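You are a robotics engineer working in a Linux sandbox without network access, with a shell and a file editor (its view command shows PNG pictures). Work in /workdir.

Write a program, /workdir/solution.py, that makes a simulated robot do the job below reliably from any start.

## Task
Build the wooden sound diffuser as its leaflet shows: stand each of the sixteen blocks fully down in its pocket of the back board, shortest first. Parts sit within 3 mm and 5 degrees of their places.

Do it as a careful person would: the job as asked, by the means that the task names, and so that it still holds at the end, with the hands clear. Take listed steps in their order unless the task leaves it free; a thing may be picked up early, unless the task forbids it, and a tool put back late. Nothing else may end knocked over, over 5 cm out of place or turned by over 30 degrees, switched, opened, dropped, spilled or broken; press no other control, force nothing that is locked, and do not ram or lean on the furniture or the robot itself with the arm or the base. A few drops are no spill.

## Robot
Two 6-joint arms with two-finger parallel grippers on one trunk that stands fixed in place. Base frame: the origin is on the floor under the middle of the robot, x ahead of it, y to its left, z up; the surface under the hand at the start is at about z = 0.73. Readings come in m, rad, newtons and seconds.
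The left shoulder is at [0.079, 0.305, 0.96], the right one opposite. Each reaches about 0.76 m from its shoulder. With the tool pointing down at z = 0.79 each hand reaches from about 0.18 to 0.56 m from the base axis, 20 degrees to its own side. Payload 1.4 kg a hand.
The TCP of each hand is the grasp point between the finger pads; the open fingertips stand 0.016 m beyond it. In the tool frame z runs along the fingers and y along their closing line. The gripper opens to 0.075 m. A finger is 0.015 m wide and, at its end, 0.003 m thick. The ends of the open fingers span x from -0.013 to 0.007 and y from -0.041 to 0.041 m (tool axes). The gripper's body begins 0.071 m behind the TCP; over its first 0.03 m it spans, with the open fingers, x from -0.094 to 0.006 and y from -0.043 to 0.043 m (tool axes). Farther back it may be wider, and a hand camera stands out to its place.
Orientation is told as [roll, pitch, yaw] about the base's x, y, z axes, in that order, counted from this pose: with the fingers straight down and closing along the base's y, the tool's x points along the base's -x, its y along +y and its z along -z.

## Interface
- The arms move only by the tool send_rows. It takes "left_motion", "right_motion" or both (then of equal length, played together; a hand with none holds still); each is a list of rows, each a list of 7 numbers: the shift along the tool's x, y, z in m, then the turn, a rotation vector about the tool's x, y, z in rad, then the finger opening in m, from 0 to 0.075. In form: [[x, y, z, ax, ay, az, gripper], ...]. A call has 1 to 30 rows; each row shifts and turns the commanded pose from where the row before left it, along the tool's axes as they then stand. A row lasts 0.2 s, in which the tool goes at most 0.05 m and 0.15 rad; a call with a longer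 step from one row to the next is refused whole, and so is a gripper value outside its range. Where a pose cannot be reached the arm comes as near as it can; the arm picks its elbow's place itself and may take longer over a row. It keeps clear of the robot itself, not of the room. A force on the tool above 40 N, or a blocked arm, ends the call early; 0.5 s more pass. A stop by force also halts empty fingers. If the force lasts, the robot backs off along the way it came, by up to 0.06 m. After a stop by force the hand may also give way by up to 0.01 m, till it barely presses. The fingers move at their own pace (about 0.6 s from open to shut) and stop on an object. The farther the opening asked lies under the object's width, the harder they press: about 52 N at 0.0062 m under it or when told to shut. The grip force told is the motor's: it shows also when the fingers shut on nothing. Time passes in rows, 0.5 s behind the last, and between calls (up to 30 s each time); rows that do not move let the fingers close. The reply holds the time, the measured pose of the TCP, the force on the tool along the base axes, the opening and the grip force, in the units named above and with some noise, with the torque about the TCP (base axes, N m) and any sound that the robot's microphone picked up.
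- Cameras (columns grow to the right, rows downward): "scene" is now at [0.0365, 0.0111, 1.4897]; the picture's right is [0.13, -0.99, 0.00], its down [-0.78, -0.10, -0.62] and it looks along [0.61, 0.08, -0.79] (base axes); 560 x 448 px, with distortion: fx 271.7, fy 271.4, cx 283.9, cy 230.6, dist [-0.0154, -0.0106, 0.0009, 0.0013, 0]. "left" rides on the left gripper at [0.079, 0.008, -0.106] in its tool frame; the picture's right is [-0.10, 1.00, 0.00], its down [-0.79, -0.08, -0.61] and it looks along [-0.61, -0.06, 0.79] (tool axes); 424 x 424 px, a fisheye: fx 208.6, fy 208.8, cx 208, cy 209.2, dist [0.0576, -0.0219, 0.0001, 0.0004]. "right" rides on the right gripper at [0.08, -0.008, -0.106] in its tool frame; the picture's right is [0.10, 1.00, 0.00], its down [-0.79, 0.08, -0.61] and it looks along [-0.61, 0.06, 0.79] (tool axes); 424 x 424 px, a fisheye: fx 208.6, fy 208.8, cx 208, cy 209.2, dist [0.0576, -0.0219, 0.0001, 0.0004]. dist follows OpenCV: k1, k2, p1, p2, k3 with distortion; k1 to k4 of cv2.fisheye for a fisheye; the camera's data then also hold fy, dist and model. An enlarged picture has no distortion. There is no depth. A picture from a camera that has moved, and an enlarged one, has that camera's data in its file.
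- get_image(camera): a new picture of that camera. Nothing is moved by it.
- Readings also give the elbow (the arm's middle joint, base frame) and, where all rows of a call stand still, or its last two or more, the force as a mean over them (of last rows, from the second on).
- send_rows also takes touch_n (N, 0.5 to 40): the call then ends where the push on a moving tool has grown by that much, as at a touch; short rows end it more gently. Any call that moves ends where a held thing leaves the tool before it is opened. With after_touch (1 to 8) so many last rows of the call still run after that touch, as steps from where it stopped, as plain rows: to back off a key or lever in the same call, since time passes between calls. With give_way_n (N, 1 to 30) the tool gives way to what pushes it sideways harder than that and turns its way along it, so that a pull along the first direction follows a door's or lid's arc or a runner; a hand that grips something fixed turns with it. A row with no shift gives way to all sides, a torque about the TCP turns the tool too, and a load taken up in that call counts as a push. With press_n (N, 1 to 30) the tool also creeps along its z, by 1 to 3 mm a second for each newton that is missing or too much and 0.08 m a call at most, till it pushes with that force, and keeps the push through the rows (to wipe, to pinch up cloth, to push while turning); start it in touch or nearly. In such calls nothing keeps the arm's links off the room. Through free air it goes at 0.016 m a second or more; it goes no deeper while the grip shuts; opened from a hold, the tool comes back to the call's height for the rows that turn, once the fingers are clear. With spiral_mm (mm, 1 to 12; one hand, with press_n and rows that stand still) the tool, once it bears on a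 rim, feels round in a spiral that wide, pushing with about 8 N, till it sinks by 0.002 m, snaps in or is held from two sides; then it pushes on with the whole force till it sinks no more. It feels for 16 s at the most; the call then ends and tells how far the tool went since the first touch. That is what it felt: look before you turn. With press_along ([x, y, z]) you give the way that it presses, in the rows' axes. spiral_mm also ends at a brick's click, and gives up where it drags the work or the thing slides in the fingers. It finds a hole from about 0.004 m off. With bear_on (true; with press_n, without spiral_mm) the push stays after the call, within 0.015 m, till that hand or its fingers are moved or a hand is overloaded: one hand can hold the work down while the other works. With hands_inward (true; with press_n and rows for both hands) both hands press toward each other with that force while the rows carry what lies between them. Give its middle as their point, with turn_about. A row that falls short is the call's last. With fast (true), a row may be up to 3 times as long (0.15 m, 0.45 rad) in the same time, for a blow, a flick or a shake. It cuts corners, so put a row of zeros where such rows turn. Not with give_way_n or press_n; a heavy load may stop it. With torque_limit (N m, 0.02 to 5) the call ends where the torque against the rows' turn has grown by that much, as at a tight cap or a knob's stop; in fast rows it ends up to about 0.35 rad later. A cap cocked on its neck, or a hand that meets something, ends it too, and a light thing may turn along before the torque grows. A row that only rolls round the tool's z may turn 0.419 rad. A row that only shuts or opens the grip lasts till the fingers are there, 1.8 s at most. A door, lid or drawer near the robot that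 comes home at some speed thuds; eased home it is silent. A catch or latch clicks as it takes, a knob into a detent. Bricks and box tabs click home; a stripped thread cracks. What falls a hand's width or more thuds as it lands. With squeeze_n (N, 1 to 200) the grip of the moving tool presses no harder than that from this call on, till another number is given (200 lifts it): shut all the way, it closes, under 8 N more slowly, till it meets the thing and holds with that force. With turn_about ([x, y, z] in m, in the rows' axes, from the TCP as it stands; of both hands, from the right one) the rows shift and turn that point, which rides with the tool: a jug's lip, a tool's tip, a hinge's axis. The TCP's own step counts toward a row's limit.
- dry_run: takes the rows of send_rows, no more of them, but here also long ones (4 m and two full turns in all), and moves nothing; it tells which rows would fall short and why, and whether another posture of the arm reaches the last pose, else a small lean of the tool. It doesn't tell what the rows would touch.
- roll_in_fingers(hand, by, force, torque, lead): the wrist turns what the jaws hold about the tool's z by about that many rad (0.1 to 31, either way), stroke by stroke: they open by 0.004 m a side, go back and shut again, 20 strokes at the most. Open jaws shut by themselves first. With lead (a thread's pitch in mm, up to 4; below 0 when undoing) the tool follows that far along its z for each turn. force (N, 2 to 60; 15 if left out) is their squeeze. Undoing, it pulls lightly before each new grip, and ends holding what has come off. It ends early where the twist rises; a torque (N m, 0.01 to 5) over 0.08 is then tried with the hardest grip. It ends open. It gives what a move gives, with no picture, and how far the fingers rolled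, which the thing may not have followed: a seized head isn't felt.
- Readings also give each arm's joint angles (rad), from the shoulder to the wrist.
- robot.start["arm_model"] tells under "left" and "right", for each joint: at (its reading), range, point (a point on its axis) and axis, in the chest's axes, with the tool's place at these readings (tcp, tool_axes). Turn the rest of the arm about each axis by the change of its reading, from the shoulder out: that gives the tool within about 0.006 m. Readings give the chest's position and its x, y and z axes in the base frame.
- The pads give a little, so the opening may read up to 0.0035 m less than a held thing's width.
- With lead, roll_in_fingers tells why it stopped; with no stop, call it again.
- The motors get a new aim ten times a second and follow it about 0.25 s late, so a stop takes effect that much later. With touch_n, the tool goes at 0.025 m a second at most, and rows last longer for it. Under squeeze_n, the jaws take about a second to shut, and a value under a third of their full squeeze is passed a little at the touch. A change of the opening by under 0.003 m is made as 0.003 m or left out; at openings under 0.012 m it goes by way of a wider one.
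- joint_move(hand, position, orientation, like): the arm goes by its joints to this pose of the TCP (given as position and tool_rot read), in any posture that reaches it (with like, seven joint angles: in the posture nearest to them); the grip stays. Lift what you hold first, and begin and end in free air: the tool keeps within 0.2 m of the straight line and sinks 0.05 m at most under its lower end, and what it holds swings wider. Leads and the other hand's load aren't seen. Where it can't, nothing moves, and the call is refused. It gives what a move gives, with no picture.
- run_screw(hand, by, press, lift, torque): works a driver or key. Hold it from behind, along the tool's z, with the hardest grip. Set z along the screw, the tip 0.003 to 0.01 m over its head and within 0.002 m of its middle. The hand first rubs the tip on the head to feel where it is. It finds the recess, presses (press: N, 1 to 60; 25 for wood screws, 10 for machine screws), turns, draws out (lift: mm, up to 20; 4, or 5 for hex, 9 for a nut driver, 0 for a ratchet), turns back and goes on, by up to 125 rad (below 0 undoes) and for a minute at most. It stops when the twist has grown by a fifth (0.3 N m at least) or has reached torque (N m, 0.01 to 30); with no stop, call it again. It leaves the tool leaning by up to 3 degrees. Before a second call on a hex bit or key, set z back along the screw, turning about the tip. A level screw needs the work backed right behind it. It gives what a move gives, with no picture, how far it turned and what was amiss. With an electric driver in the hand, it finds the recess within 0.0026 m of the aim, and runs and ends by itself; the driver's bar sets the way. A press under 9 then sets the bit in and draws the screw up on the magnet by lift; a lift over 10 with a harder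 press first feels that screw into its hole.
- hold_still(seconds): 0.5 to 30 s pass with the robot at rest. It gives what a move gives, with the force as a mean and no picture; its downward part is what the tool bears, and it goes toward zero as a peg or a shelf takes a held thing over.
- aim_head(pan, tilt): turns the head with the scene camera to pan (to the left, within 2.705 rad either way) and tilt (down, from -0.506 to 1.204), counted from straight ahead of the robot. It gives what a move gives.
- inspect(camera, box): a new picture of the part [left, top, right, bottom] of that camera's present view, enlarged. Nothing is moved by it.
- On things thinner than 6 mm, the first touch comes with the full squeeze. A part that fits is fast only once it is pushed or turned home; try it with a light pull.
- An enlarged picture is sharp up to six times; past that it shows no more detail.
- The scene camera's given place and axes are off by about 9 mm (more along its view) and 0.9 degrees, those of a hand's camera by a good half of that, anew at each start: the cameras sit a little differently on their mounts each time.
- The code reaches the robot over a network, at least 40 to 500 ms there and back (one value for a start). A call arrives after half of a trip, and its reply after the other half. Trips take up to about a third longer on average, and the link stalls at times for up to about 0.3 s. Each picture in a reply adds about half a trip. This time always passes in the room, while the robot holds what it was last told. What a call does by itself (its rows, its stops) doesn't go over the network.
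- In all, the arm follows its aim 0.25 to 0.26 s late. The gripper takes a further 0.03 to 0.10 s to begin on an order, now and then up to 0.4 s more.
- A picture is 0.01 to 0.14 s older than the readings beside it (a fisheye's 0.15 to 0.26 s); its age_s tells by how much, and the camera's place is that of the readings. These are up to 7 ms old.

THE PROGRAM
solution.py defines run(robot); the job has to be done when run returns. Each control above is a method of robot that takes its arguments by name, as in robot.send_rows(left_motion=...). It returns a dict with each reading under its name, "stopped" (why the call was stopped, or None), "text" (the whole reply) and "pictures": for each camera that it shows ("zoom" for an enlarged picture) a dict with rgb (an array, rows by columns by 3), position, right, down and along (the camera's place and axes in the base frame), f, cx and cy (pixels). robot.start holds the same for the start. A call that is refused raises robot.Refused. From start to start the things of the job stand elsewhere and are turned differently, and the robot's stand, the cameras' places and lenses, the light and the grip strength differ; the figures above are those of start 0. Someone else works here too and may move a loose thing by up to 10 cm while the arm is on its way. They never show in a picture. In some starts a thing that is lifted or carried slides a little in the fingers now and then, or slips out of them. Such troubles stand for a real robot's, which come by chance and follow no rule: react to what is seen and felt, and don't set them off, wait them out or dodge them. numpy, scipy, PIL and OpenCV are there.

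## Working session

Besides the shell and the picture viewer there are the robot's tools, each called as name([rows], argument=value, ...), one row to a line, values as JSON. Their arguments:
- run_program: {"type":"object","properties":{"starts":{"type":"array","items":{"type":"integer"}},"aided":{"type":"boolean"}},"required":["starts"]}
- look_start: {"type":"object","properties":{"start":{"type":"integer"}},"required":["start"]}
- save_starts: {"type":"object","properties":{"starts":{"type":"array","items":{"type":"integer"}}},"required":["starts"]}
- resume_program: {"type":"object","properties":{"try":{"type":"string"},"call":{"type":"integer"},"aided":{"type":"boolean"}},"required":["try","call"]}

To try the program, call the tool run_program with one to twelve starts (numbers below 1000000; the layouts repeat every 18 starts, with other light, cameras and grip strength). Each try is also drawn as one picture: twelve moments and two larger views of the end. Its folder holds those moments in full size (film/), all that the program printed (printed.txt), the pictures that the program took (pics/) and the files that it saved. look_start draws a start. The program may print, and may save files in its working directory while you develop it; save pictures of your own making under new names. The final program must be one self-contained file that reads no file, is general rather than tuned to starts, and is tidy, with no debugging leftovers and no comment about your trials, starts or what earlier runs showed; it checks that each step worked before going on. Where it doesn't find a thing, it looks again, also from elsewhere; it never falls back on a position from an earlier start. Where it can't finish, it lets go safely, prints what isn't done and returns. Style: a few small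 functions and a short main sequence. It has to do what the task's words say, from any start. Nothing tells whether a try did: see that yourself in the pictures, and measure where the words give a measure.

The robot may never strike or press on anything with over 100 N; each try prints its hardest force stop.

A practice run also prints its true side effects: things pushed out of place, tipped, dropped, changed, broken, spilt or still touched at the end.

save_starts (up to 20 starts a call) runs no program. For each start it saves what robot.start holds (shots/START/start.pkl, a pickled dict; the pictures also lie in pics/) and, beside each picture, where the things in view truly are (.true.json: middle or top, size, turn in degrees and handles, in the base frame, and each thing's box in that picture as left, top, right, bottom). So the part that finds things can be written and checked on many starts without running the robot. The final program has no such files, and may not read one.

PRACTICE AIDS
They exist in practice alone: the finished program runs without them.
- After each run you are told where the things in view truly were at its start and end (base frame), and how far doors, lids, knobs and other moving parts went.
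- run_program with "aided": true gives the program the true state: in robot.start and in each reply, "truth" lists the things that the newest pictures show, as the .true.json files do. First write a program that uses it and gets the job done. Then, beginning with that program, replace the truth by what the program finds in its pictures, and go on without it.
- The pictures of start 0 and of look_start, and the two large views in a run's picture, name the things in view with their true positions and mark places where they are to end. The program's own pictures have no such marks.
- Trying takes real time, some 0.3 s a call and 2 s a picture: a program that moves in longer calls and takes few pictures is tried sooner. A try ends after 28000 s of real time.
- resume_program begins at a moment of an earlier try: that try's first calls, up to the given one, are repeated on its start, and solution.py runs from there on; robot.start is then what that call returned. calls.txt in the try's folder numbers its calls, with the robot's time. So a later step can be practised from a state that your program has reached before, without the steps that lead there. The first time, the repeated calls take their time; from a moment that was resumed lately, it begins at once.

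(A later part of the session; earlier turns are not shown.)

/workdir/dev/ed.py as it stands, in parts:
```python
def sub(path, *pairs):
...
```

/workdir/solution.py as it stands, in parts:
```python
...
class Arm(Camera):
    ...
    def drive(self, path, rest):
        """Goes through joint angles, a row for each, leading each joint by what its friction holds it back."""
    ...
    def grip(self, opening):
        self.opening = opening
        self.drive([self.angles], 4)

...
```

run_program(starts=[521,467,488], aided=true)

```text
start 521: the program ran to its end; ended at 875 s after 564 calls; force stops 0; side effects: none; picture: runs/039_start521/film.png
truly, at the start (base frame, m): pale diffuser block middle [0.409, -0.206, 0.745], turned -84.0 degrees; pale diffuser block middle [0.329, 0.153, 0.745], turned -179.0 degrees; pale diffuser block middle [0.199, 0.214, 0.745], turned 0.0 degrees; pale diffuser block middle [0.49, -0.33, 0.745], turned 74.0 degrees; orange diffuser block middle [0.483, 0.036, 0.755], turned -155.0 degrees; orange diffuser block middle [0.255, -0.32, 0.755], turned 63.0 degrees; orange diffuser block middle [0.491, -0.26, 0.755], turned -137.0 degrees; orange diffuser block middle [0.493, 0.143, 0.755], turned 96.0 degrees; teal diffuser block middle [0.397, 0.13, 0.765], turned -98.0 degrees; teal diffuser block middle [0.356, -0.294, 0.765], turned 34.0 degrees; teal diffuser block middle [0.26, -0.235, 0.765], turned -5.0 degrees; teal diffuser block middle [0.456, 0.204, 0.765], turned -7.0 degrees; dark diffuser block middle [0.338, -0.215, 0.775], turned -96.0 degrees; dark diffuser block middle [0.483, -0.091, 0.775], turned 120.0 degrees; dark diffuser block middle [0.259, 0.134, 0.775], turned 170.0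 degrees; dark diffuser block middle [0.483, -0.163, 0.775], turned -65.0 degrees
truly, at the end (base frame, m): pale diffuser block middle [0.387, -0.114, 0.76], turned -90.0 degrees; pale diffuser block middle [0.343, 0.02, 0.76], turned 90.0 degrees; pale diffuser block middle [0.298, -0.024, 0.76], turned 0.0 degrees; pale diffuser block middle [0.252, -0.07, 0.76], turned 90.0 degrees; orange diffuser block middle [0.387, -0.025, 0.77], turned 179.0 degrees; orange diffuser block middle [0.298, -0.07, 0.77], turned 90.0 degrees; orange diffuser block middle [0.343, -0.114, 0.77], turned -90.0 degrees; orange diffuser block middle [0.253, 0.02, 0.77], turned 180.0 degrees; teal diffuser block middle [0.297, 0.02, 0.78], turned -90.0 degrees; teal diffuser block middle [0.343, -0.025, 0.78], turned 90.0 degrees; teal diffuser block middle [0.388, -0.069, 0.78], turned 90.0 degrees; teal diffuser block middle [0.253, -0.115, 0.78], turned -90.0 degrees; dark diffuser block middle [0.343, -0.069, 0.79], turned -90.0 degrees; dark diffuser block middle [0.298, -0.114, 0.79], turned 90.0 degrees; dark diffuser block middle [0.253, -0.025, 0.79], turned 90.0 degrees; dark diffuser block middle [0.387, 0.02, 0.79], turned 0.0 degrees
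All sixteen blocks are in their pockets.

start 467: the program ran to its end; ended at 1071 s after 567 calls; force stops 0; side effects: none; picture: runs/039_start467/film.png
truly, at the start (base frame, m): pale diffuser block middle [0.409, -0.206, 0.745], turned -84.0 degrees; pale diffuser block middle [0.329, 0.153, 0.745], turned -179.0 degrees; pale diffuser block middle [0.199, 0.214, 0.745], turned 0.0 degrees; pale diffuser block middle [0.49, -0.33, 0.745], turned 74.0 degrees; orange diffuser block middle [0.483, 0.036, 0.755], turned -155.0 degrees; orange diffuser block middle [0.255, -0.32, 0.755], turned 63.0 degrees; orange diffuser block middle [0.491, -0.26, 0.755], turned -137.0 degrees; orange diffuser block middle [0.493, 0.143, 0.755], turned 96.0 degrees; teal diffuser block middle [0.397, 0.13, 0.765], turned -98.0 degrees; teal diffuser block middle [0.356, -0.294, 0.765], turned 34.0 degrees; teal diffuser block middle [0.26, -0.235, 0.765], turned -5.0 degrees; teal diffuser block middle [0.456, 0.204, 0.765], turned -7.0 degrees; dark diffuser block middle [0.338, -0.215, 0.775], turned -96.0 degrees; dark diffuser block middle [0.483, -0.091, 0.775], turned 120.0 degrees; dark diffuser block middle [0.259, 0.134, 0.775], turned 170.0 degrees; dark diffuser block middle [0.483, -0.163, 0.775], turned -65.0 degrees
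truly, at the end (base frame, m): pale diffuser block middle [0.388, -0.114, 0.76], turned -90.0 degrees; pale diffuser block middle [0.253, -0.07, 0.76], turned 90.0 degrees; pale diffuser block middle [0.342, 0.02, 0.76], turned 0.0 degrees; pale diffuser block middle [0.297, -0.025, 0.76], turned 90.0 degrees; orange diffuser block middle [0.388, -0.025, 0.77], turned -180.0 degrees; orange diffuser block middle [0.342, -0.114, 0.77], turned 0.0 degrees; orange diffuser block middle [0.298, -0.069, 0.77], turned 0.0 degrees; orange diffuser block middle [0.253, 0.02, 0.77], turned 179.0 degrees; teal diffuser block middle [0.253, -0.114, 0.78], turned 180.0 degrees; teal diffuser block middle [0.342, -0.024, 0.78], turned 90.0 degrees; teal diffuser block middle [0.388, -0.069, 0.78], turned 90.0 degrees; teal diffuser block middle [0.298, 0.02, 0.78], turned 0.0 degrees; dark diffuser block middle [0.343, -0.069, 0.79], turned -90.0 degrees; dark diffuser block middle [0.387, 0.021, 0.79], turned 90.0 degrees; dark diffuser block middle [0.253, -0.024, 0.79], turned 90.0 degrees; dark diffuser block middle [0.297, -0.114, 0.79], turned 0.0 degrees
All sixteen blocks are in their pockets.

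start 488: the program ran to its end; ended at 854 s after 522 calls; force stops 0; side effects: none; picture: runs/039_start488/film.png
truly, at the start (base frame, m): pale diffuser block middle [0.576, -0.211, 0.745], turned 51.0 degrees; pale diffuser block middle [0.398, 0.113, 0.745], turned 101.0 degrees; pale diffuser block middle [0.587, 0.103, 0.745], turned -160.0 degrees; pale diffuser block middle [0.59, -0.318, 0.745], turned -164.0 degrees; orange diffuser block middle [0.476, 0.185, 0.755], turned -71.0 degrees; orange diffuser block middle [0.462, -0.213, 0.755], turned 164.0 degrees; orange diffuser block middle [0.326, -0.32, 0.755], turned 143.0 degrees; orange diffuser block middle [0.374, 0.205, 0.755], turned 32.0 degrees; teal diffuser block middle [0.581, 0.0, 0.765], turned 51.0 degrees; teal diffuser block middle [0.378, -0.228, 0.765], turned 175.0 degrees; teal diffuser block middle [0.298, -0.247, 0.765], turned -53.0 degrees; teal diffuser block middle [0.503, 0.112, 0.765], turned 3.0 degrees; dark diffuser block middle [0.429, -0.311, 0.775], turned -15.0 degrees; dark diffuser block middle [0.275, 0.12, 0.775], turned -173.0 degrees; dark diffuser block middle [0.266, 0.194, 0.775], turned 179.0 degrees; dark diffuser block middle [0.585, -0.085, 0.775], turned -91.0 degrees
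truly, at the end (base frame, m): pale diffuser block middle [0.442, 0.02, 0.76], turned 0.0 degrees; pale diffuser block middle [0.398, -0.025, 0.76], turned 90.0 degrees; pale diffuser block middle [0.353, -0.07, 0.76], turned 90.0 degrees; pale diffuser block middle [0.487, -0.114, 0.76], turned -90.0 degrees; orange diffuser block middle [0.487, -0.025, 0.77], turned 0.0 degrees; orange diffuser block middle [0.397, -0.069, 0.77], turned -90.0 degrees; orange diffuser block middle [0.443, -0.114, 0.77], turned -180.0 degrees; orange diffuser block middle [0.353, 0.02, 0.77], turned 0.0 degrees; teal diffuser block middle [0.442, -0.025, 0.78], turned 0.0 degrees; teal diffuser block middle [0.487, -0.07, 0.78], turned -90.0 degrees; teal diffuser block middle [0.353, -0.114, 0.78], turned -90.0 degrees; teal diffuser block middle [0.398, 0.02, 0.78], turned 0.0 degrees; dark diffuser block middle [0.442, -0.07, 0.79], turned -1.0 degrees; dark diffuser block middle [0.353, -0.025, 0.79], turned -180.0 degrees; dark diffuser block middle [0.487, 0.02, 0.79], turned -90.0 degrees; dark diffuser block middle [0.398, -0.114, 0.79], turned -90.0 degrees
All sixteen blocks are in their pockets.
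```

```bash
cd /workdir; ls runs | tail -5; grep REL runs/039*/dbg.txt | head -80
```

```text
038_start503
038_start521
039_start467
039_start488
039_start521
runs/039_start467/dbg.txt:172 p45 REL 1 0.004 0.7 -0.5 0.8 0.6 -0.7 1.0 -0.6
runs/039_start467/dbg.txt:230 p55 REL 0 0.003 0.0 0.0 0.0 0.8 -1.2 1.4 0.8
runs/039_start467/dbg.txt:276 p65 REL 1 0.003 0.3 0.2 0.5 0.7 1.0 0.8 1.0
runs/039_start467/dbg.txt:320 p73 REL 0 0.003 0.0 0.0 0.0 -0.4 0.5 -3.4 0.5
runs/039_start467/dbg.txt:375 p82 REL 0 0.008 0.0 0.0 0.0 0.5 1.0 0.1 1.0
runs/039_start467/dbg.txt:428 p92 REL 1 0.008 0.4 -0.0 0.2 0.8 -0.1 0.6 -0.1
runs/039_start467/dbg.txt:484 p102 REL 0 0.008 0.0 0.0 0.0 0.8 -0.6 -1.4 0.8
runs/039_start467/dbg.txt:540 p112 REL 1 0.008 0.4 -0.1 1.2 0.6 -0.0 1.3 -0.0
runs/039_start467/dbg.txt:608 p122 REL 0 0.008 0.0 0.0 0.0 -1.5 -2.4 -3.8 1.5
runs/039_start467/dbg.txt:661 p132 REL 1 0.008 0.3 -0.2 0.6 0.5 -0.0 0.9 -0.0
runs/039_start467/dbg.txt:712 p142 REL 0 0.008 0.0 0.0 0.0 0.0 1.5 -2.7 0.0
runs/039_start467/dbg.txt:770 p152 REL 1 0.008 0.2 0.2 0.4 0.2 0.4 0.5 -0.2
runs/039_start467/dbg.txt:836 p162 REL 0 0.008 0.0 0.0 0.0 -0.3 -1.0 -3.5 -1.0
runs/039_start467/dbg.txt:895 p172 REL 1 0.008 0.5 -0.2 0.9 1.0 -0.0 0.8 1.0
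runs/039_start467/dbg.txt:953 p182 REL 0 0.008 0.0 0.0 0.0 -3.4 -2.4 -7.3 -2.4
runs/039_start467/dbg.txt:1008 p192 REL 1 0.008 -0.0 0.5 0.6 0.1 0.4 0.6 0.4
runs/039_start467/dbg.txt:1061 p202 REL 0 0.004 0.0 0.0 0.0 -0.2 -2.0 -3.0 -2.0
runs/039_start488/dbg.txt:119 p35 REL 1 0.008 0.6 0.6 2.1 1.0 0.8 2.4 0.9
runs/039_start488/dbg.txt:173 p45 REL 0 0.008 0.0 0.0 0.0 1.1 0.2 -1.4 0.2
runs/039_start488/dbg.txt:224 p55 REL 1 0.008 0.8 0.2 1.1 0.9 0.2 1.2 0.2
runs/039_start488/dbg.txt:272 p65 REL 0 0.008 0.0 0.0 0.0 0.8 -0.4 -0.8 0.8
runs/039_start488/dbg.txt:314 p75 REL 1 0.008 0.1 0.7 0.9 0.0 1.1 1.0 1.1
runs/039_start488/dbg.txt:359 p85 REL 0 0.008 0.0 0.0 0.0 -1.0 1.4 -5.2 -1.0
runs/039_start488/dbg.txt:405 p95 REL 1 0.008 -0.4 0.2 1.3 0.3 0.6 1.6 0.6
runs/039_start488/dbg.txt:459 p105 REL 0 0.008 0.0 0.0 0.0 0.1 -0.4 -2.4 -0.1
runs/039_start488/dbg.txt:516 p115 REL 1 0.008 0.6 1.0 1.6 1.1 1.3 1.9 1.3
runs/039_start488/dbg.txt:565 p125 REL 0 0.008 0.0 0.0 0.0 0.8 0.8 -2.1 -0.8
runs/039_start488/dbg.txt:611 p135 REL 1 0.008 0.3 0.4 0.7 0.3 0.6 0.8 0.6
runs/039_start488/dbg.txt:658 p145 REL 0 0.008 0.0 0.0 0.0 1.5 -0.8 1.6 1.5
runs/039_start488/dbg.txt:705 p155 REL 1 0.008 0.4 0.1 1.4 0.6 0.3 1.6 0.5
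runs/039_start488/dbg.txt:755 p165 REL 0 0.008 0.0 0.0 0.0 -1.1 1.4 -2.5 1.5
runs/039_start488/dbg.txt:797 p175 REL 1 0.008 0.3 0.0 1.1 0.2 0.1 1.2 0.1
runs/039_start488/dbg.txt:846 p185 REL 0 0.008 0.0 0.0 0.0 0.2 -0.0 -4.1 -0.0
runs/039_start521/dbg.txt:138 p45 REL 1 0.006 0.3 0.3 1.2 0.8 0.2 1.5 0.8
runs/039_start521/dbg.txt:175 p55 REL 0 0.008 0.0 0.0 0.0 1.6 1.0 -0.6 1.0
runs/039_start521/dbg.txt:220 p65 REL 1 0.008 0.0 0.3 0.4 0.2 0.3 0.5 -0.2
runs/039_start521/dbg.txt:253 p73 REL 0 0.008 0.0 0.0 0.0 -1.6 1.5 -5.5 0.5
runs/039_start521/dbg.txt:295 p82 REL 0 0.003 0.0 0.0 0.0 -0.5 0.9 1.1 0.9
runs/039_start521/dbg.txt:356 p95 REL 1 0.008 0.2 0.2 0.4 0.5 -0.1 0.4 -0.1
runs/039_start521/dbg.txt:395 p105 REL 0 0.008 0.0 0.0 0.0 0.3 -0.5 -1.1 0.3
runs/039_start521/dbg.txt:436 p115 REL 1 0.008 -0.2 -0.3 1.0 0.2 -0.2 1.2 -0.2
runs/039_start521/dbg.txt:485 p125 REL 0 0.006 0.0 0.0 0.0 2.6 2.1 -1.4 -2.6
runs/039_start521/dbg.txt:535 p135 REL 1 0.008 0.6 0.5 1.1 0.7 0.5 1.3 0.5
runs/039_start521/dbg.txt:586 p145 REL 0 0.008 0.0 0.0 0.0 1.0 -0.2 -1.3 1.0
runs/039_start521/dbg.txt:635 p155 REL 1 0.008 0.5 -0.4 0.5 0.8 -0.4 0.7 -0.8
runs/039_start521/dbg.txt:676 p165 REL 0 0.008 0.0 0.0 0.0 -0.9 -1.5 -3.5 -1.6
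runs/039_start521/dbg.txt:734 p175 REL 1 0.008 0.2 -0.0 1.2 0.1 -0.1 1.3 0.1
runs/039_start521/dbg.txt:775 p185 REL 0 0.008 0.0 0.0 0.0 -0.5 -0.2 -1.9 -0.2
runs/039_start521/dbg.txt:822 p195 REL 1 0.008 0.0 0.4 0.5 0.1 0.3 0.6 0.3
runs/039_start521/dbg.txt:866 p205 REL 0 0.008 0.0 0.0 0.0 1.4 -0.6 -1.3 1.4
```

```bash
cd /workdir; diff solution.py dev/final_037.py | head -120; grep -n "def let_go" -A60 src/h_act.py
```

```text
14,61d13
< import pickle, time
< np.set_printoptions(precision=2, suppress=True, linewidth=220)
< VERBOSE, SPILL = False, 0.0
< _LOG, _N, _T, _LAST = open("dbg.txt", "w"), [0], [0.0], {}
< 
< 
< def dbg(*a):
<     print("%.0f p%d" % (_T[0], _N[0]), *a, file=_LOG, flush=True)
< 
< 
< def deg(t):
<     return np.r_[t[:3] * 1e3, np.degrees(t[3:])]
< 
< 
< def keep(camera, reply):
<     _N[0] += 1
<     _LAST.update(reply=reply, truth=reply.get("truth"))
< 
< 
< def show(v, world, arm=None, extra=()):
<     im = np.ascontiguousarray((255 * (v.rgb / 255.) ** 0.7).astype(np.uint8))
<     items = [(world.landmarks(v, arm.boxes() if arm else [])[0], (0, 255, 0))] + [(e, (255, 0, 255)) for e in extra]
<     for P, col in items:
<         for a, b in v.pixels(P):
<             cv2.line(im, tuple(int(x) for x in a * 16), tuple(int(x) for x in b * 16), col, 1, cv2.LINE_AA, 4)
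<     cv2.imwrite("v%03d.jpg" % _N[0], im[..., ::-1])
< 
< 
< def state(tag, world, arms, **more):
<     plain = lambda v: None if isinstance(v, View) else [plain(x) for x in v] if isinstance(v, (list, tuple)) else {k: plain(x) for k, x in v.items()} if isinstance(v, dict) else v
<     pickle.dump(dict(world=plain({k: v for k, v in vars(world).items() if k != 'change'}), arms=[plain({k: v for k, v in vars(a).items() if k not in ("robot", "reply")}) for a in arms], **more), open("st_%s.pkl" % tag, "wb"))
< 
< 
< def audit(world):
<     return ""
< 
< 
< _RNG = np.random.default_rng()
< 
< 
< def spill(arm, rows):
<     if getattr(arm, "drop", False) and len(rows) > 5 and arm.held:
<         arm.drop, arm.opening = False, 0.047
<         for row in rows[int(_RNG.uniform(0.15, 1.0) * (len(rows) - 1)):]:
<             row[6] = 0.047
<         return True
< 
< 
291d242
<         self.score = score  #DBG
312d262
<         keep(self.name, reply)  #DBG
315d264
<         view.n = _N[0]  #DBG
624d572
<         dbg("LOST", NAMES[block.kind], block.pose[:3, 3])  #DBG
702d649
<                 dbg("doubt", NAMES[block.kind], block.pose[:3, 3], "%.2f %.2f" % again[1:3])  #DBG
715d661
<         _LAST.setdefault("review", []).append("%d:%.2f/%.2f/%.1f" % (pocket, seen.edges, seen.shown, shift * 1e3))  #DBG
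727d672
<         dbg("FOUND", NAMES[block.kind], block.pose[:3, 3], block.pose[2, :3])  #DBG
851d795
<         _T[0], self.reply = reply["time"], reply  #DBG
866d809
<         dropped = spill(self, rows)  #DBG
870d812
<             if "short" in reply["text"]: dbg("SHORT", [l for l in reply["text"].splitlines() if "short" in l][0][:200])  #DBG
874d815
<         if dropped: raise Mishap("test drop")  #DBG
885d825
<         before = self.pose  #DBG
892d831
<         dbg("RESET", deg(twist(inv(before) @ self.pose)).round(1))  #DBG
900d838
<         if VERBOSE: dbg("drive", self.name, len(aims), "err mm", (self.pose - self.pose_at(path[-1]))[:3, 3] * 1e3, "mrad", (self.angles - path[-1]) * 1e3, "sense", senses[-1], "lag", (aims[-1] - self.angles) * 1e3)  #DBG
911d848
<         if rest and abs(miss).max() > 0.04: dbg("MISS", miss)  #DBG
938d874
<             if VERBOSE: dbg("trim miss", error * 1e3)  #DBG
944d879
<         dbg("trim", attempt, miss()[0] * 1e3)  #DBG
1208d1142
<     dbg("travel", arm.name, "lifts", bulge[::10, 2] * 1e3, "OUT %.0f" % (1e3 * bulge[:, 0].max()) * bool(bulge[:, 0].any()), "tries", _, "lack %.1f" % (1e3 * lack(path, heights)[:, 2].max()))  #DBG
1234d1167
<     before, view.score = arm.pose, 0  #DBG
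1236,1237d1168
<     dbg("look", arm.name, "score %.2f" % view.score, "fix", deg(twist(inv(before) @ view.pose @ inv(arm.mount))).round(1))  #DBG
<     show(view, world, arm)  #DBG
1256d1186
<     dbg("board", deg(twist(board)), deg(twist(level)), head.gains)  #DBG
1259d1188
<     dbg("plate", deg(twist(back)), deg(twist(back @ level)))  #DBG
1279,1280d1207
<     dbg("discovered", len(world.loose), world.pattern)  #DBG
<     show(wide, world)  #DBG
1290d1216
<     dbg("fingers", arm.name, score, deg(twist(inv(arm.pose) @ fingers))[:3])  #DBG
1305d1230
<         dbg("calibrate", arm.name, len(mounts), board is not None and deg(twist(inv(world.board) @ board)))  #DBG
1345d1269
<     dbg("  fits", camera.name, sorted([(round(float(f.score), 2), bool(world.believes(f))) for f in fits])[-6:])  #DBG
1356d1279
<     dbg("  stances", [(round(float(f.score), 2), is_upright(f.block)) for f in fits])  #DBG
1365d1287
<                 first = fit  #DBG
1367d1288
<                 dbg("SECOND", first.block.pose[:3, 3], first.block.pose[2, :3], "%.2f -> %.2f %.2f" % (first.score, *fit[1:3]), "moved %.0f" % (1e3 * apart(first.block, fit.block)), world.believes(fit))  #DBG
1382d1302
<             dbg("DOUBTED", pocket, pocket in world.seated, _LAST["review"][-2:])  #DBG
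1400d1319
<     cv2.imwrite("map%03d.png" % _N[0], np.uint8(np.clip((world.relief() - TABLE) * 1000, 0, 255)))  #DBG
1410d1328
<     dbg("review", [item for item in _LAST.pop("review", []) if int(item.split(":")[0]) in world.seated])  #DBG
1421,1422d1338
<     dbg("survey", len(world.seated), len(world.loose), world.lacking(), audit(world))  #DBG
<     n = _N[0]; _N[0] = world.wide.n; show(world.wide, world); _N[0] = n  #DBG
1456d1371
<         dbg("REPLANNED", move.cost)  #DBG
86:def let_go(arm, world):
87-    """Opens the fingers as far as there is room and draws them off upward."""
88-    width = max(round(arm.gap, 3), WIDTH)
89-    margin = np.clip(room(arm.pose[None], world.terrain(), width, FINGERS)[0], 0.003, 0.008)
90-    arm.held = None
91-    arm.grip(min(width + 2 * margin, 0.075))
92-    arm.slide(backed(arm.pose, 0.04), 0.03)
93-
94-
95-def land(arm, world, foot, mouth):
96-    """Lines the block's foot up with a pocket's mouth and lowers it by the shoulder alone. Tells if it is on it."""
97-    def swing(rise):
98-        point = (arm.pose @ foot)[:3, 3]
99-        return SHOULDER * (rise + mouth[2, 3] - point[2]) / arm.rates(point)[2, 1]
100-
101-    height = (arm.pose @ foot - mouth)[2, 3]
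102-    if height > 0.035:
103-        arm.slide(raised(mouth @ inv(foot), height - 0.008), 0.02)
104-    arm.slide(arm.pose_at(arm.angles_for(mouth @ inv(foot)) + swing(0.006) - swing(0)), 0.03)
105-    if (arm.pose @ foot - mouth)[2, 3] > 0.015:
106-        dbg("HIGH", deg(twist(inv(mouth) @ arm.pose @ foot)))  #DBG
107-        return False
108-    look(arm, world, mouth[:3, 3], 100, 0.006, needed=False)
109-    arm.trim(lambda: offset(arm.pose_at(arm.angles + swing(-0.0007)) @ foot, mouth), 0.0004)
110-    hover = deg(twist(inv(mouth) @ arm.pose @ foot))  #DBG
111-    zs = []  #DBG
112-    for _ in range(3):
113-        if (arm.pose @ foot - mouth)[2, 3] > -0.001:
114-            arm.send([arm.aims + share * swing(-0.005) for share in (0.3, 0.5, 0.7, 0.9, 1, 1)])
115-            zs.append(round(1e3 * float((arm.pose @ foot - mouth)[2, 3]), 1))  #DBG
116-    dbg("hover", hover.round(1), "landed", deg(twist(inv(mouth) @ arm.pose @ foot))[:3].round(1), zs)  #DBG
117-    return norm((arm.pose @ foot - mouth)[:2, 3]) < 0.0025 and (arm.pose @ foot - mouth)[2, 3] < 0.006
118-
119-
120-def push(arm, foot, mouth):
121-    """Presses the block down, and again as long as that takes it deeper. Gives how far its foot is in."""
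122-    sunk = 0.002
123-    for _ in range(3):
124-        with contextlib.suppress(Mishap):
125-            arm.drive(arm.reach(raised(arm.pose, np.linspace(-0.002, -0.018, 6))), 2)
126-        dbg("force", arm.reply[arm.name + "_force"], "j2 %.2f" % arm.angles[2])  #DBG
127-        before, sunk = sunk, (mouth - arm.pose @ foot)[2, 3]
128-        dbg("PUSHED" if sunk > CAUGHT else "RIM", deg(twist(inv(mouth) @ arm.pose @ foot)).round(1))  #DBG
129-        if norm((mouth - arm.pose @ foot)[:2, 3]) > 0.008:
130-            raise Mishap("the block turns between the fingers")
131-        if sunk > POCKET_DEPTH - 0.001 or sunk < before + 0.003:
132-            break
133-    return sunk
134-
135-
136-def insert(arm, world, goal):
137-    """Brings the held block down into its pocket. Where it meets the rim, that tells its true depth in the hand."""
138-    to_foot = inv(goal) @ frame(goal[:3, 3] - (0, 0, HEIGHTS[arm.held.kind] / 2))
139-    mouth, on_rim = raised(goal @ to_foot, POCKET_DEPTH), None
140-
141-    def depth(tool):
142-        return (mouth - tool @ arm.held.pose @ to_foot)[2, 3]
143-
144-    travel(arm, world, raised(goal @ inv(arm.held.pose), POCKET_DEPTH + 0.022))
145-    for nudge in NUDGES:
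146-        look(arm, world, mouth[:3, 3], 110)
```

```bash
cd /workdir; grep -n "def let_go" -A24 solution.py; sed -n 136,260p src/h_act.py; grep -n "def drive" -A28 src/e_arm.py; grep -n "let_go" src/*.py
```

```text
1508:def let_go(arm, world):
1509-    """Opens the fingers as far as there is room and draws them off upward."""
1510-    width = max(round(arm.gap, 3), WIDTH)
1511-    margin = np.clip(room(arm.pose[None], world.terrain(), width, FINGERS)[0], 0.003, 0.008)
1512-    arm.held = None
1513-    p0, relax = arm.pose, len(world.seated) % 2 == int(_FLIP[0])
1514-    if relax:
1515-        arm.drive([arm.angles], 2)
1516-    p1 = arm.pose
1517-    arm.grip(min(width + 2 * margin, 0.075))
1518-    dbg("REL", int(relax), margin, *((p1 - p0)[:3, 3] * 1e3).round(1), *((arm.pose - p0)[:3, 3] * 1e3).round(1), round(1e3 * float((arm.pose - p0)[:3, 3] @ p0[:3, 1]), 1))
1519-    arm.slide(backed(arm.pose, 0.04), 0.03)
1520-
1521-
1522-def land(arm, world, foot, mouth):
1523-    """Lines the block's foot up with a pocket's mouth and lowers it by the shoulder alone. Tells if it is on it."""
1524-    def swing(rise):
1525-        point = (arm.pose @ foot)[:3, 3]
1526-        return SHOULDER * (rise + mouth[2, 3] - point[2]) / arm.rates(point)[2, 1]
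1527-
1528-    height = (arm.pose @ foot - mouth)[2, 3]
1529-    if height > 0.035:
1530-        arm.slide(raised(mouth @ inv(foot), height - 0.008), 0.02)
1531-    arm.slide(arm.pose_at(arm.angles_for(mouth @ inv(foot)) + swing(0.006) - swing(0)), 0.03)
1532-    if (arm.pose @ foot - mouth)[2, 3] > 0.015:
def insert(arm, world, goal):
    """Brings the held block down into its pocket. Where it meets the rim, that tells its true depth in the hand."""
    to_foot = inv(goal) @ frame(goal[:3, 3] - (0, 0, HEIGHTS[arm.held.kind] / 2))
    mouth, on_rim = raised(goal @ to_foot, POCKET_DEPTH), None

    def depth(tool):
        return (mouth - tool @ arm.held.pose @ to_foot)[2, 3]

    travel(arm, world, raised(goal @ inv(arm.held.pose), POCKET_DEPTH + 0.022))
    for nudge in NUDGES:
        look(arm, world, mouth[:3, 3], 110)
        if on_rim is None:
            measure_held(arm, world, 0.0004)
        else:
            measure_held(arm, world, 0.0007, 0.07)
            ray = (arm.held.pose @ to_foot - arm.mount)[:3, 3]
            shift = 0.6 * np.clip(0.0015 - depth(on_rim), -0.003, 0.003) * ray / norm(ray)
            dbg("contact depth %.1f" % (1e3 * depth(on_rim)))  #DBG
            arm.held = arm.held._replace(pose=frame(shift) @ arm.held.pose)
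        if land(arm, world, arm.held.pose @ to_foot, mouth @ frame(nudge)):
            if push(arm, arm.held.pose @ to_foot, mouth) > CAUGHT:
                measure_held(arm, world, 0.0007, 0.35)
                dbg("in", deg(twist(inv(mouth) @ arm.pose @ arm.held.pose @ to_foot)).round(1))  #DBG
                if depth(arm.pose) > CAUGHT - 0.001:
                    return
            on_rim = arm.pose
        arm.slide(raised(arm.pose, max(depth(arm.pose) + 0.022, 0.01)), 0.03)
    raise Mishap("the block does not go into its pocket")


def confirm(arm, world, pocket):
    """Looks at a block that was just let go. Unless it is seen to be down, the next review looks at it again."""
    seat = world.seated[pocket] = world.seat(pocket)
    verdict = world.verdict(look(arm, world, seat.pose[:3, 3], 110, 0.006, needed=False), pocket, arm.boxes())
    dbg("confirm", verdict, _LAST.pop("review"))  #DBG
    if verdict > 0:
        world.trusted.add(pocket)


def set_down(arm, world, goal, within=0.007):
    """Lowers the held block till it rests on the table. If that is higher or lower than planned, it is sought anew."""
    travel(arm, world, raised(goal @ inv(arm.held.pose), 0.02))
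    look(arm, world, goal[:3, 3], 130, needed=False)
    measure_held(arm, world, 0.0004)
    arm.slide(raised(goal @ inv(arm.held.pose), 0.012), 0.04)
    for aim in (-0.011, -0.019, -0.027):
        arm.slide(raised(goal @ inv(arm.held.pose), aim), 0.02)
        block = arm.held._replace(pose=arm.pose @ arm.held.pose)
        height = (block.pose - goal)[2, 3]
        if height > aim + 0.004:
            break
    dbg("set down", deg(twist(inv(goal) @ block.pose)).round(1))  #DBG
    if height > within:
        rule_out(world.field, goal, 0.03)
        arm.slide(raised(arm.pose, 0.03), 0.04)
        raise Mishap("the block does not get down to the table")
    let_go(arm, world)
    if abs(height) < 0.007 and is_flat(block._replace(pose=goal)):
        world.loose.append(on_table(block))


def carry_out(world, move):
    """Takes a block and puts it into its pocket or onto the table. A grip that went wrong is avoided afterward."""
    arm = move.arm
    dbg("MOVE", NAMES[move.block.kind], arm.name, move.pocket, "%.1f" % move.cost, move.block.pose[:3, 3], "lean %.0f" % np.degrees(np.arcsin(-(move.goal @ move.grasp)[2, 0])), "DIAG" * (move.width > WIDTH), move.goal[:2, 3])  #DBG
    try:
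        move = approach(arm, world, move)
        pick(arm, world, move)
        arm.drop = _RNG.random() < SPILL  #DBG
        if move.pocket is None:
            return set_down(arm, world, move.goal)
        insert(arm, world, move.goal)
    except Mishap:
        arm.failures.append((move.goal if arm.holds() else move.block.pose) @ move.grasp)
        world.upset |= bool(arm.held)
        raise
    let_go(arm, world)
    confirm(arm, world, move.pocket)


def clear(arms, world):
    """Sets down what a hand still holds, opens the fingers and takes both hands out of the way."""
    for arm in arms:
        if arm.holds():
            goal = nearest_rest(arm, world)
            try:
                set_down(arm, world, goal, 0.02)
            except Mishap:
                arm.failures.append(goal @ inv(arm.held.pose))
                raise
        elif arm.held or arm.opening < WIDTH:
            let_go(arm, world)
    park(arms, world)
161:    def drive(self, path, rest):
162-        """Goes through joint angles, a row for each, leading each joint by what its friction holds it back."""
163-        moves = np.diff([self.angles, *path], axis=0)
164-        senses = np.sign(moves) * (abs(moves) > 1e-4)
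165-        aims = path + self.bias + self.friction * senses + WRIST_LEAD * np.r_[moves[1:], np.zeros((1, 6))]
166-        self.send([*aims] + [aims[-1]] * rest)
167-        if VERBOSE: dbg("drive", self.name, len(aims), "err mm", (self.pose - self.pose_at(path[-1]))[:3, 3] * 1e3, "mrad", (self.angles - path[-1]) * 1e3, "sense", senses[-1], "lag", (aims[-1] - self.angles) * 1e3)  #DBG
168-        return senses[-1], path[-1] - self.angles
169-
170-    def follow(self, corners, speed, rest=2):
171-        """Goes through these joint angles at an even speed."""
172-        corners = np.array([self.angles, *corners])
173-        poses = self.forward(corners)
174-        steps = np.array([twist(step) for step in inv(poses[:-1]) @ poses[1:]])
175-        way = np.r_[0, np.cumsum(np.maximum(norm(steps[:, :3], axis=1), 0.3 * norm(steps[:, 3:], axis=1)) + 1e-9)]
176-        marks = np.r_[min(way[-1] / 9, 0.001), np.linspace(0, way[-1], int(way[-1] / (0.2 * speed)) + 2)[1:]]
177-        senses, miss = self.drive(np.array([np.interp(marks, way, joint) for joint in corners.T]).T, rest)
178-        if rest and abs(miss).max() > 0.04: dbg("MISS", miss)  #DBG
179-        if rest and abs(miss).max() > 0.12:
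180-            self.halt("the arm does not get where it was sent")
181-        if rest and abs(miss).max() < 0.025:
182-            lesson = 0.2 * miss.clip(-0.006, 0.006) * abs(senses)
183-            self.bias += lesson
184-            self.friction = np.clip(self.friction + senses * lesson, FRICTION / 2, FRICTION * 1.7)
185-
186-    def holds(self):
187-        return bool(self.held) and WIDTH - 0.003 < self.gap < 2 * abs(self.held.pose[1, :3]) @ self.held.half + 0.002
188-
189-    def reach(self, poses):
src/h_act.py:86:def let_go(arm, world):
src/h_act.py:192:    let_go(arm, world)
src/h_act.py:212:    let_go(arm, world)
src/h_act.py:227:            let_go(arm, world)
```

```bash
cd /workdir; cat src/z_main.py; sed -n 1,86p src/h_act.py
```

```text
# ---------------------------------------------------------------- the job

def prepare(robot, head, arms):
    """Takes stock of the table and calibrates the hands. Where that fails, it looks again from another angle."""
    world = None
    for pan, tilt in ((0, 1.0), (-0.15, 0.85), (0.15, 1.15)):
        try:
            if world:
                park(arms, world)
            for arm in arms:
                arm.follow(arm.reach(arm.home)[None], 0.15)
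            head.aim(pan, tilt)
            world = discover(head)
            for arm in arms:
                calibrate(arm, world)
            if world.pattern:
                return world
            raise Mishap("the leaflet can't be read")
        except (Mishap, robot.Refused) as mishap:
            print(f"Looking again: {mishap}.")


def build(robot, head, arms, world):
    """Moves one block after another, with a new look at the table before each."""
    asides = idle = 0
    for rounds_left in range(70, 0, -1):
        try:
            clear(arms, world)
            survey(head, arms, world)
            if len(world.seated) == 16 or idle > 2 or rounds_left < 4:
                return
            move = next_move(arms, world, asides < 5)
            idle = 0 if move else idle + 1
            if move:
                asides = asides + 1 if move.pocket is None else 0
                carry_out(world, move)
            else:
                world.mistrust()
        except (Mishap, robot.Refused) as mishap:
            print(f"Trying anew: {mishap}.")
            dbg("MISHAP", mishap)  #DBG
            state("m%d" % _N[0], world, arms)  #DBG


def run(robot):
    head, arms = Head(robot), [Arm(robot, name) for name in ("left", "right")]
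    world = prepare(robot, head, arms)
    if not world:
        return print("Not done: the kit was not made out, so no block was moved.")
    build(robot, head, arms, world)
    empty = [f"{NAMES[kind]} {len(world.vacant(kind))}" for kind in range(4) if world.vacant(kind)]
    print("Not done: pockets still empty: " + ", ".join(empty) if empty else "All sixteen blocks are in their pockets.")


# ---------------------------------------------------------------- taking and placing

SLIPS = grid(np.arange(-12, 13), [0], np.arange(-9, 22), [0], np.arange(-240, 241, 30), [0]) / 1000
CAUGHT = 0.0065  # a foot that has sunk so far is past the chamfers
NUDGES = 0.0018 * np.array([(0, 0, 0), (0, 0, 0), (0, 0, 0), (1, 0, 0), (-1, 0, 0), (0, 1, 0), (0, -1, 0)])


def offset(pose, goal):
    """How far a pose is from a goal in x, y and yaw, and the point at which that holds."""
    return np.r_[(goal - pose)[:2, 3], twist(goal @ inv(pose))[5]], pose[:3, 3]


def follow_block(arm, world, block, size):
    """Looks at a loose block from above and gives it as it stands now."""
    view = look(arm, world, block.pose[:3, 3], size, needed=False)
    if any(other is block for other in world.follow(view, world.loose, arm.boxes())):
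        world.lose(block)
    for other in world.loose:
        if other.kind == block.kind and norm((other.pose - block.pose)[:3, 3]) < 0.02:
            return other
    raise Mishap("the block is no longer where it was")


def approach(arm, world, move):
    """Brings the hand above the block. Gives the move again, changed if the closer look calls for it."""
    for _ in range(3):
        travel(arm, world, backed(move.block.pose @ move.grasp, 0.05))
        block = follow_block(arm, world, move.block, 120)
        if effort(arm, (block.pose @ move.grasp)[None], world.terrain(block), move.width)[0] < move.cost + 3:
            return move._replace(block=block)
        move = moves([arm], world, block, [move.goal], move.width)[0]._replace(pocket=move.pocket)
        dbg("REPLANNED", move.cost)  #DBG
        if move.arm is None:
            break
    raise Mishap("there is no room for the hand")


def measure_held(arm, world, doubt, lead=0.25):
    """Finds in the hand's picture how the block sits between the fingers. It has slid if that fits better by a lead."""
    if not arm.holds():
        raise Mishap("the block is not between the fingers")
    view = arm.picture(apply(arm.pose, np.array((0, 0, 0.02))), 78)
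    block = arm.held._replace(pose=arm.pose @ arm.held.pose)
    edges = apply(arm.held.pose, outline(view, block, world.boxes() + arm.boxes(False)))
    if len(edges) < 8:
        return
    slack = np.array((doubt, 0.0001, doubt, 0.001, 3 * doubt, 0.002))
    kept = view.locate(edges, arm.pose[None], slack, 4 * doubt)
    slips = arm.pose @ frame(SLIPS[:, :3], SLIPS[:, 3:])
    slid = view.locate(edges, slips, slack + (0.001, 0, 0.001, 0, 0.01, 0), 0.001)
    pose = slid[0] if slid[1] > kept[1] + lead else kept[0]
    dbg("held kept %.2f" % kept[1], deg(twist(inv(arm.pose) @ kept[0]))[::2].round(1), "slid %.2f" % slid[1], deg(twist(inv(arm.pose) @ slid[0]))[::2].round(1), "SLID" * int(pose is slid[0]))  #DBG
    show(view, world, arm, [apply(pose, edges)])  #DBG
    arm.held = arm.held._replace(pose=inv(arm.pose) @ pose @ arm.held.pose)


def pick(arm, world, move):
    """Takes a block by its top and lifts it a little."""
    goal = move.block.pose @ move.grasp
    margin = max(room(goal[None], world.terrain(move.block), move.width, FINGERS)[0], MARGINS[0])
    arm.opening = min(move.width + 2 * margin + 0.002, 0.075)
    arm.slide(backed(goal, 0.035), 0.05)
    block = follow_block(arm, world, move.block, 100)
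    goal = block.pose @ move.grasp
    arm.trim(lambda: offset(arm.pose, backed(goal, (arm.pose - goal)[2, 3])), 0.0004 + margin / 8)
    arm.slide(goal, 0.03)
    dbg("margin", margin, "at grasp", deg(twist(inv(goal) @ arm.pose)).round(1))  #DBG
    miss = twist(inv(arm.pose) @ goal)
    if miss[2] > 0.008 or norm(miss[:3]) > 0.014:
        arm.slide(backed(arm.pose, 0.04), 0.04)
        raise Mishap("the fingers do not get down beside the block")
    arm.grip(0.0)
    world.forget(block)
    miss = twist(inv(arm.pose) @ goal) * (1, 0, 1, 0, 1, 0)
    arm.held, arm.source = block._replace(pose=frame(miss[:3], miss[3:]) @ inv(move.grasp)), block.pose
    dbg("gap %.1f" % (1e3 * arm.gap))  #DBG
    if not arm.holds():
        world.lose(block)
        raise Mishap("the fingers do not hold the block")
    arm.slide(backed(arm.pose, 0.03), 0.04)
    measure_held(arm, world, 0.0007 if is_flat(block) and move.width == WIDTH else 0.002)


def let_go(arm, world):
```

```bash
cd /workdir; find runs/039_start488 -maxdepth 1 -type f ! -name 'v*.jpg' ! -name 'map*' | head -20; sed -n 112,160p src/e_arm.py; cat dev/ev
```

```text
runs/039_start488/dbg.txt
runs/039_start488/calls.txt
runs/039_start488/solution.py
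runs/039_start488/printed.txt
runs/039_start488/film.png
        self.doubt -= gain @ rates @ self.doubt

    def read(self, reply):
        turn = Rotation.from_euler("xyz", reply[self.name + "_tool_rot"]).as_rotvec()
        self.angles = self.inverse(frame(reply[self.name + "_position"], turn) @ DOWN)
        self.gap, self.joints = reply[self.name + "_finger_gap"], reply[self.name + "_joint angles"]
        _T[0], self.reply = reply["time"], reply  #DBG

    def rows(self, aims):
        """Rows that take the commanded pose through these joint angles."""
        rows, start = [], self.forward(self.aims)
        for goal in self.forward(np.array(aims)):
            step = twist(inv(start) @ goal)
            for left in range(int(max(norm(step[:3]) / 0.049, norm(step[3:]) / 0.148)) + 1, 0, -1):
                step = twist(inv(start) @ goal) / left
                start = start @ frame(step[:3], step[3:])
                rows.append([*map(float, step), float(self.opening)])
        return rows

    def send(self, aims):
        rows, self.aims = self.rows(aims), aims[-1]
        dropped = spill(self, rows)  #DBG
        for first in range(0, len(rows), 30):
            reply = self.robot.send_rows(**{self.name + "_motion": rows[first:first + 30]})
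            self.read(reply)
            if "short" in reply["text"]: dbg("SHORT", [l for l in reply["text"].splitlines() if "short" in l][0][:200])  #DBG
            self.adrift |= "out of reach" in reply["text"]
            if reply["stopped"]:
                self.halt(reply["stopped"])
        if dropped: raise Mishap("test drop")  #DBG

    def halt(self, reason):
        self.aims = self.angles + self.bias
        self.reset()
        raise Mishap(reason)

    def reset(self):
        """Makes the commanded pose known again: it shifts where a call ends early or falls short."""
        self.adrift, pose = False, self.forward(self.aims)
        turn = Rotation.from_matrix((pose @ DOWN)[:3, :3]).as_euler("xyz")
        before = self.pose  #DBG
        try:
            self.read(self.robot.joint_move(hand=self.name, position=pose[:3, 3].tolist(), orientation=turn.tolist(),
                                            like=[float(angle) for angle in self.joints]))
        except self.robot.Refused:  # the hand is too near the robot's body
            self.drive([self.reach(frame((0.015, 0, 0.005)) @ self.pose)], 2)
            raise
        dbg("RESET", deg(twist(inv(before) @ self.pose)).round(1))  #DBG

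#!/bin/bash
# ev RUNPREFIX : events worth a look
for d in /workdir/runs/$1*; do echo "== $(basename $d) rim $(grep -c RIM $d/dbg.txt) slid $(grep -c SLID $d/dbg.txt) relays $(grep -c 'MOVE.*None' $d/dbg.txt) high $(grep -c HIGH $d/dbg.txt) doubt $(grep -c doubt $d/dbg.txt)"; /workdir/dev/lg $(basename $d) | grep -E "MISHAP|LOST|DOUBT|SHORT|FOUND|RESET|confirm [0-]|DIAG${2:+|$2}" | cut -c1-120 | head -${3:-14}; done
```

```bash
cd /workdir/dev; python - <<'E'
from ed import sub
sub('h_act.py',
 ('"""Opens the fingers as far as there is room and draws them off upward."""', '"""Stops pressing, opens the fingers as far as there is room and draws them off upward."""'),
 ('''    arm.held = None
    arm.grip(min(width + 2 * margin, 0.075))''','''    arm.held = None
    with contextlib.suppress(Mishap):
        arm.drive([arm.angles], 2)
    arm.grip(min(width + 2 * margin, 0.075))'''))
E
cd ..; python dev/build.py final; python dev/lint.py; diff solution.py dev/final_037.py; wc -l solution.py; cp solution.py dev/final_040.py; cp -r src dev/src_040
```

```text
1602 lines
undefined set()
unused {None, '_', 'run'}
attrs stored only set()
long []
1420c1420
<     """Stops pressing, opens the fingers as far as there is room and draws them off upward."""
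---
>     """Opens the fingers as far as there is room and draws them off upward."""
1424,1425d1423
<     with contextlib.suppress(Mishap):
<         arm.drive([arm.angles], 2)
1602 solution.py
```

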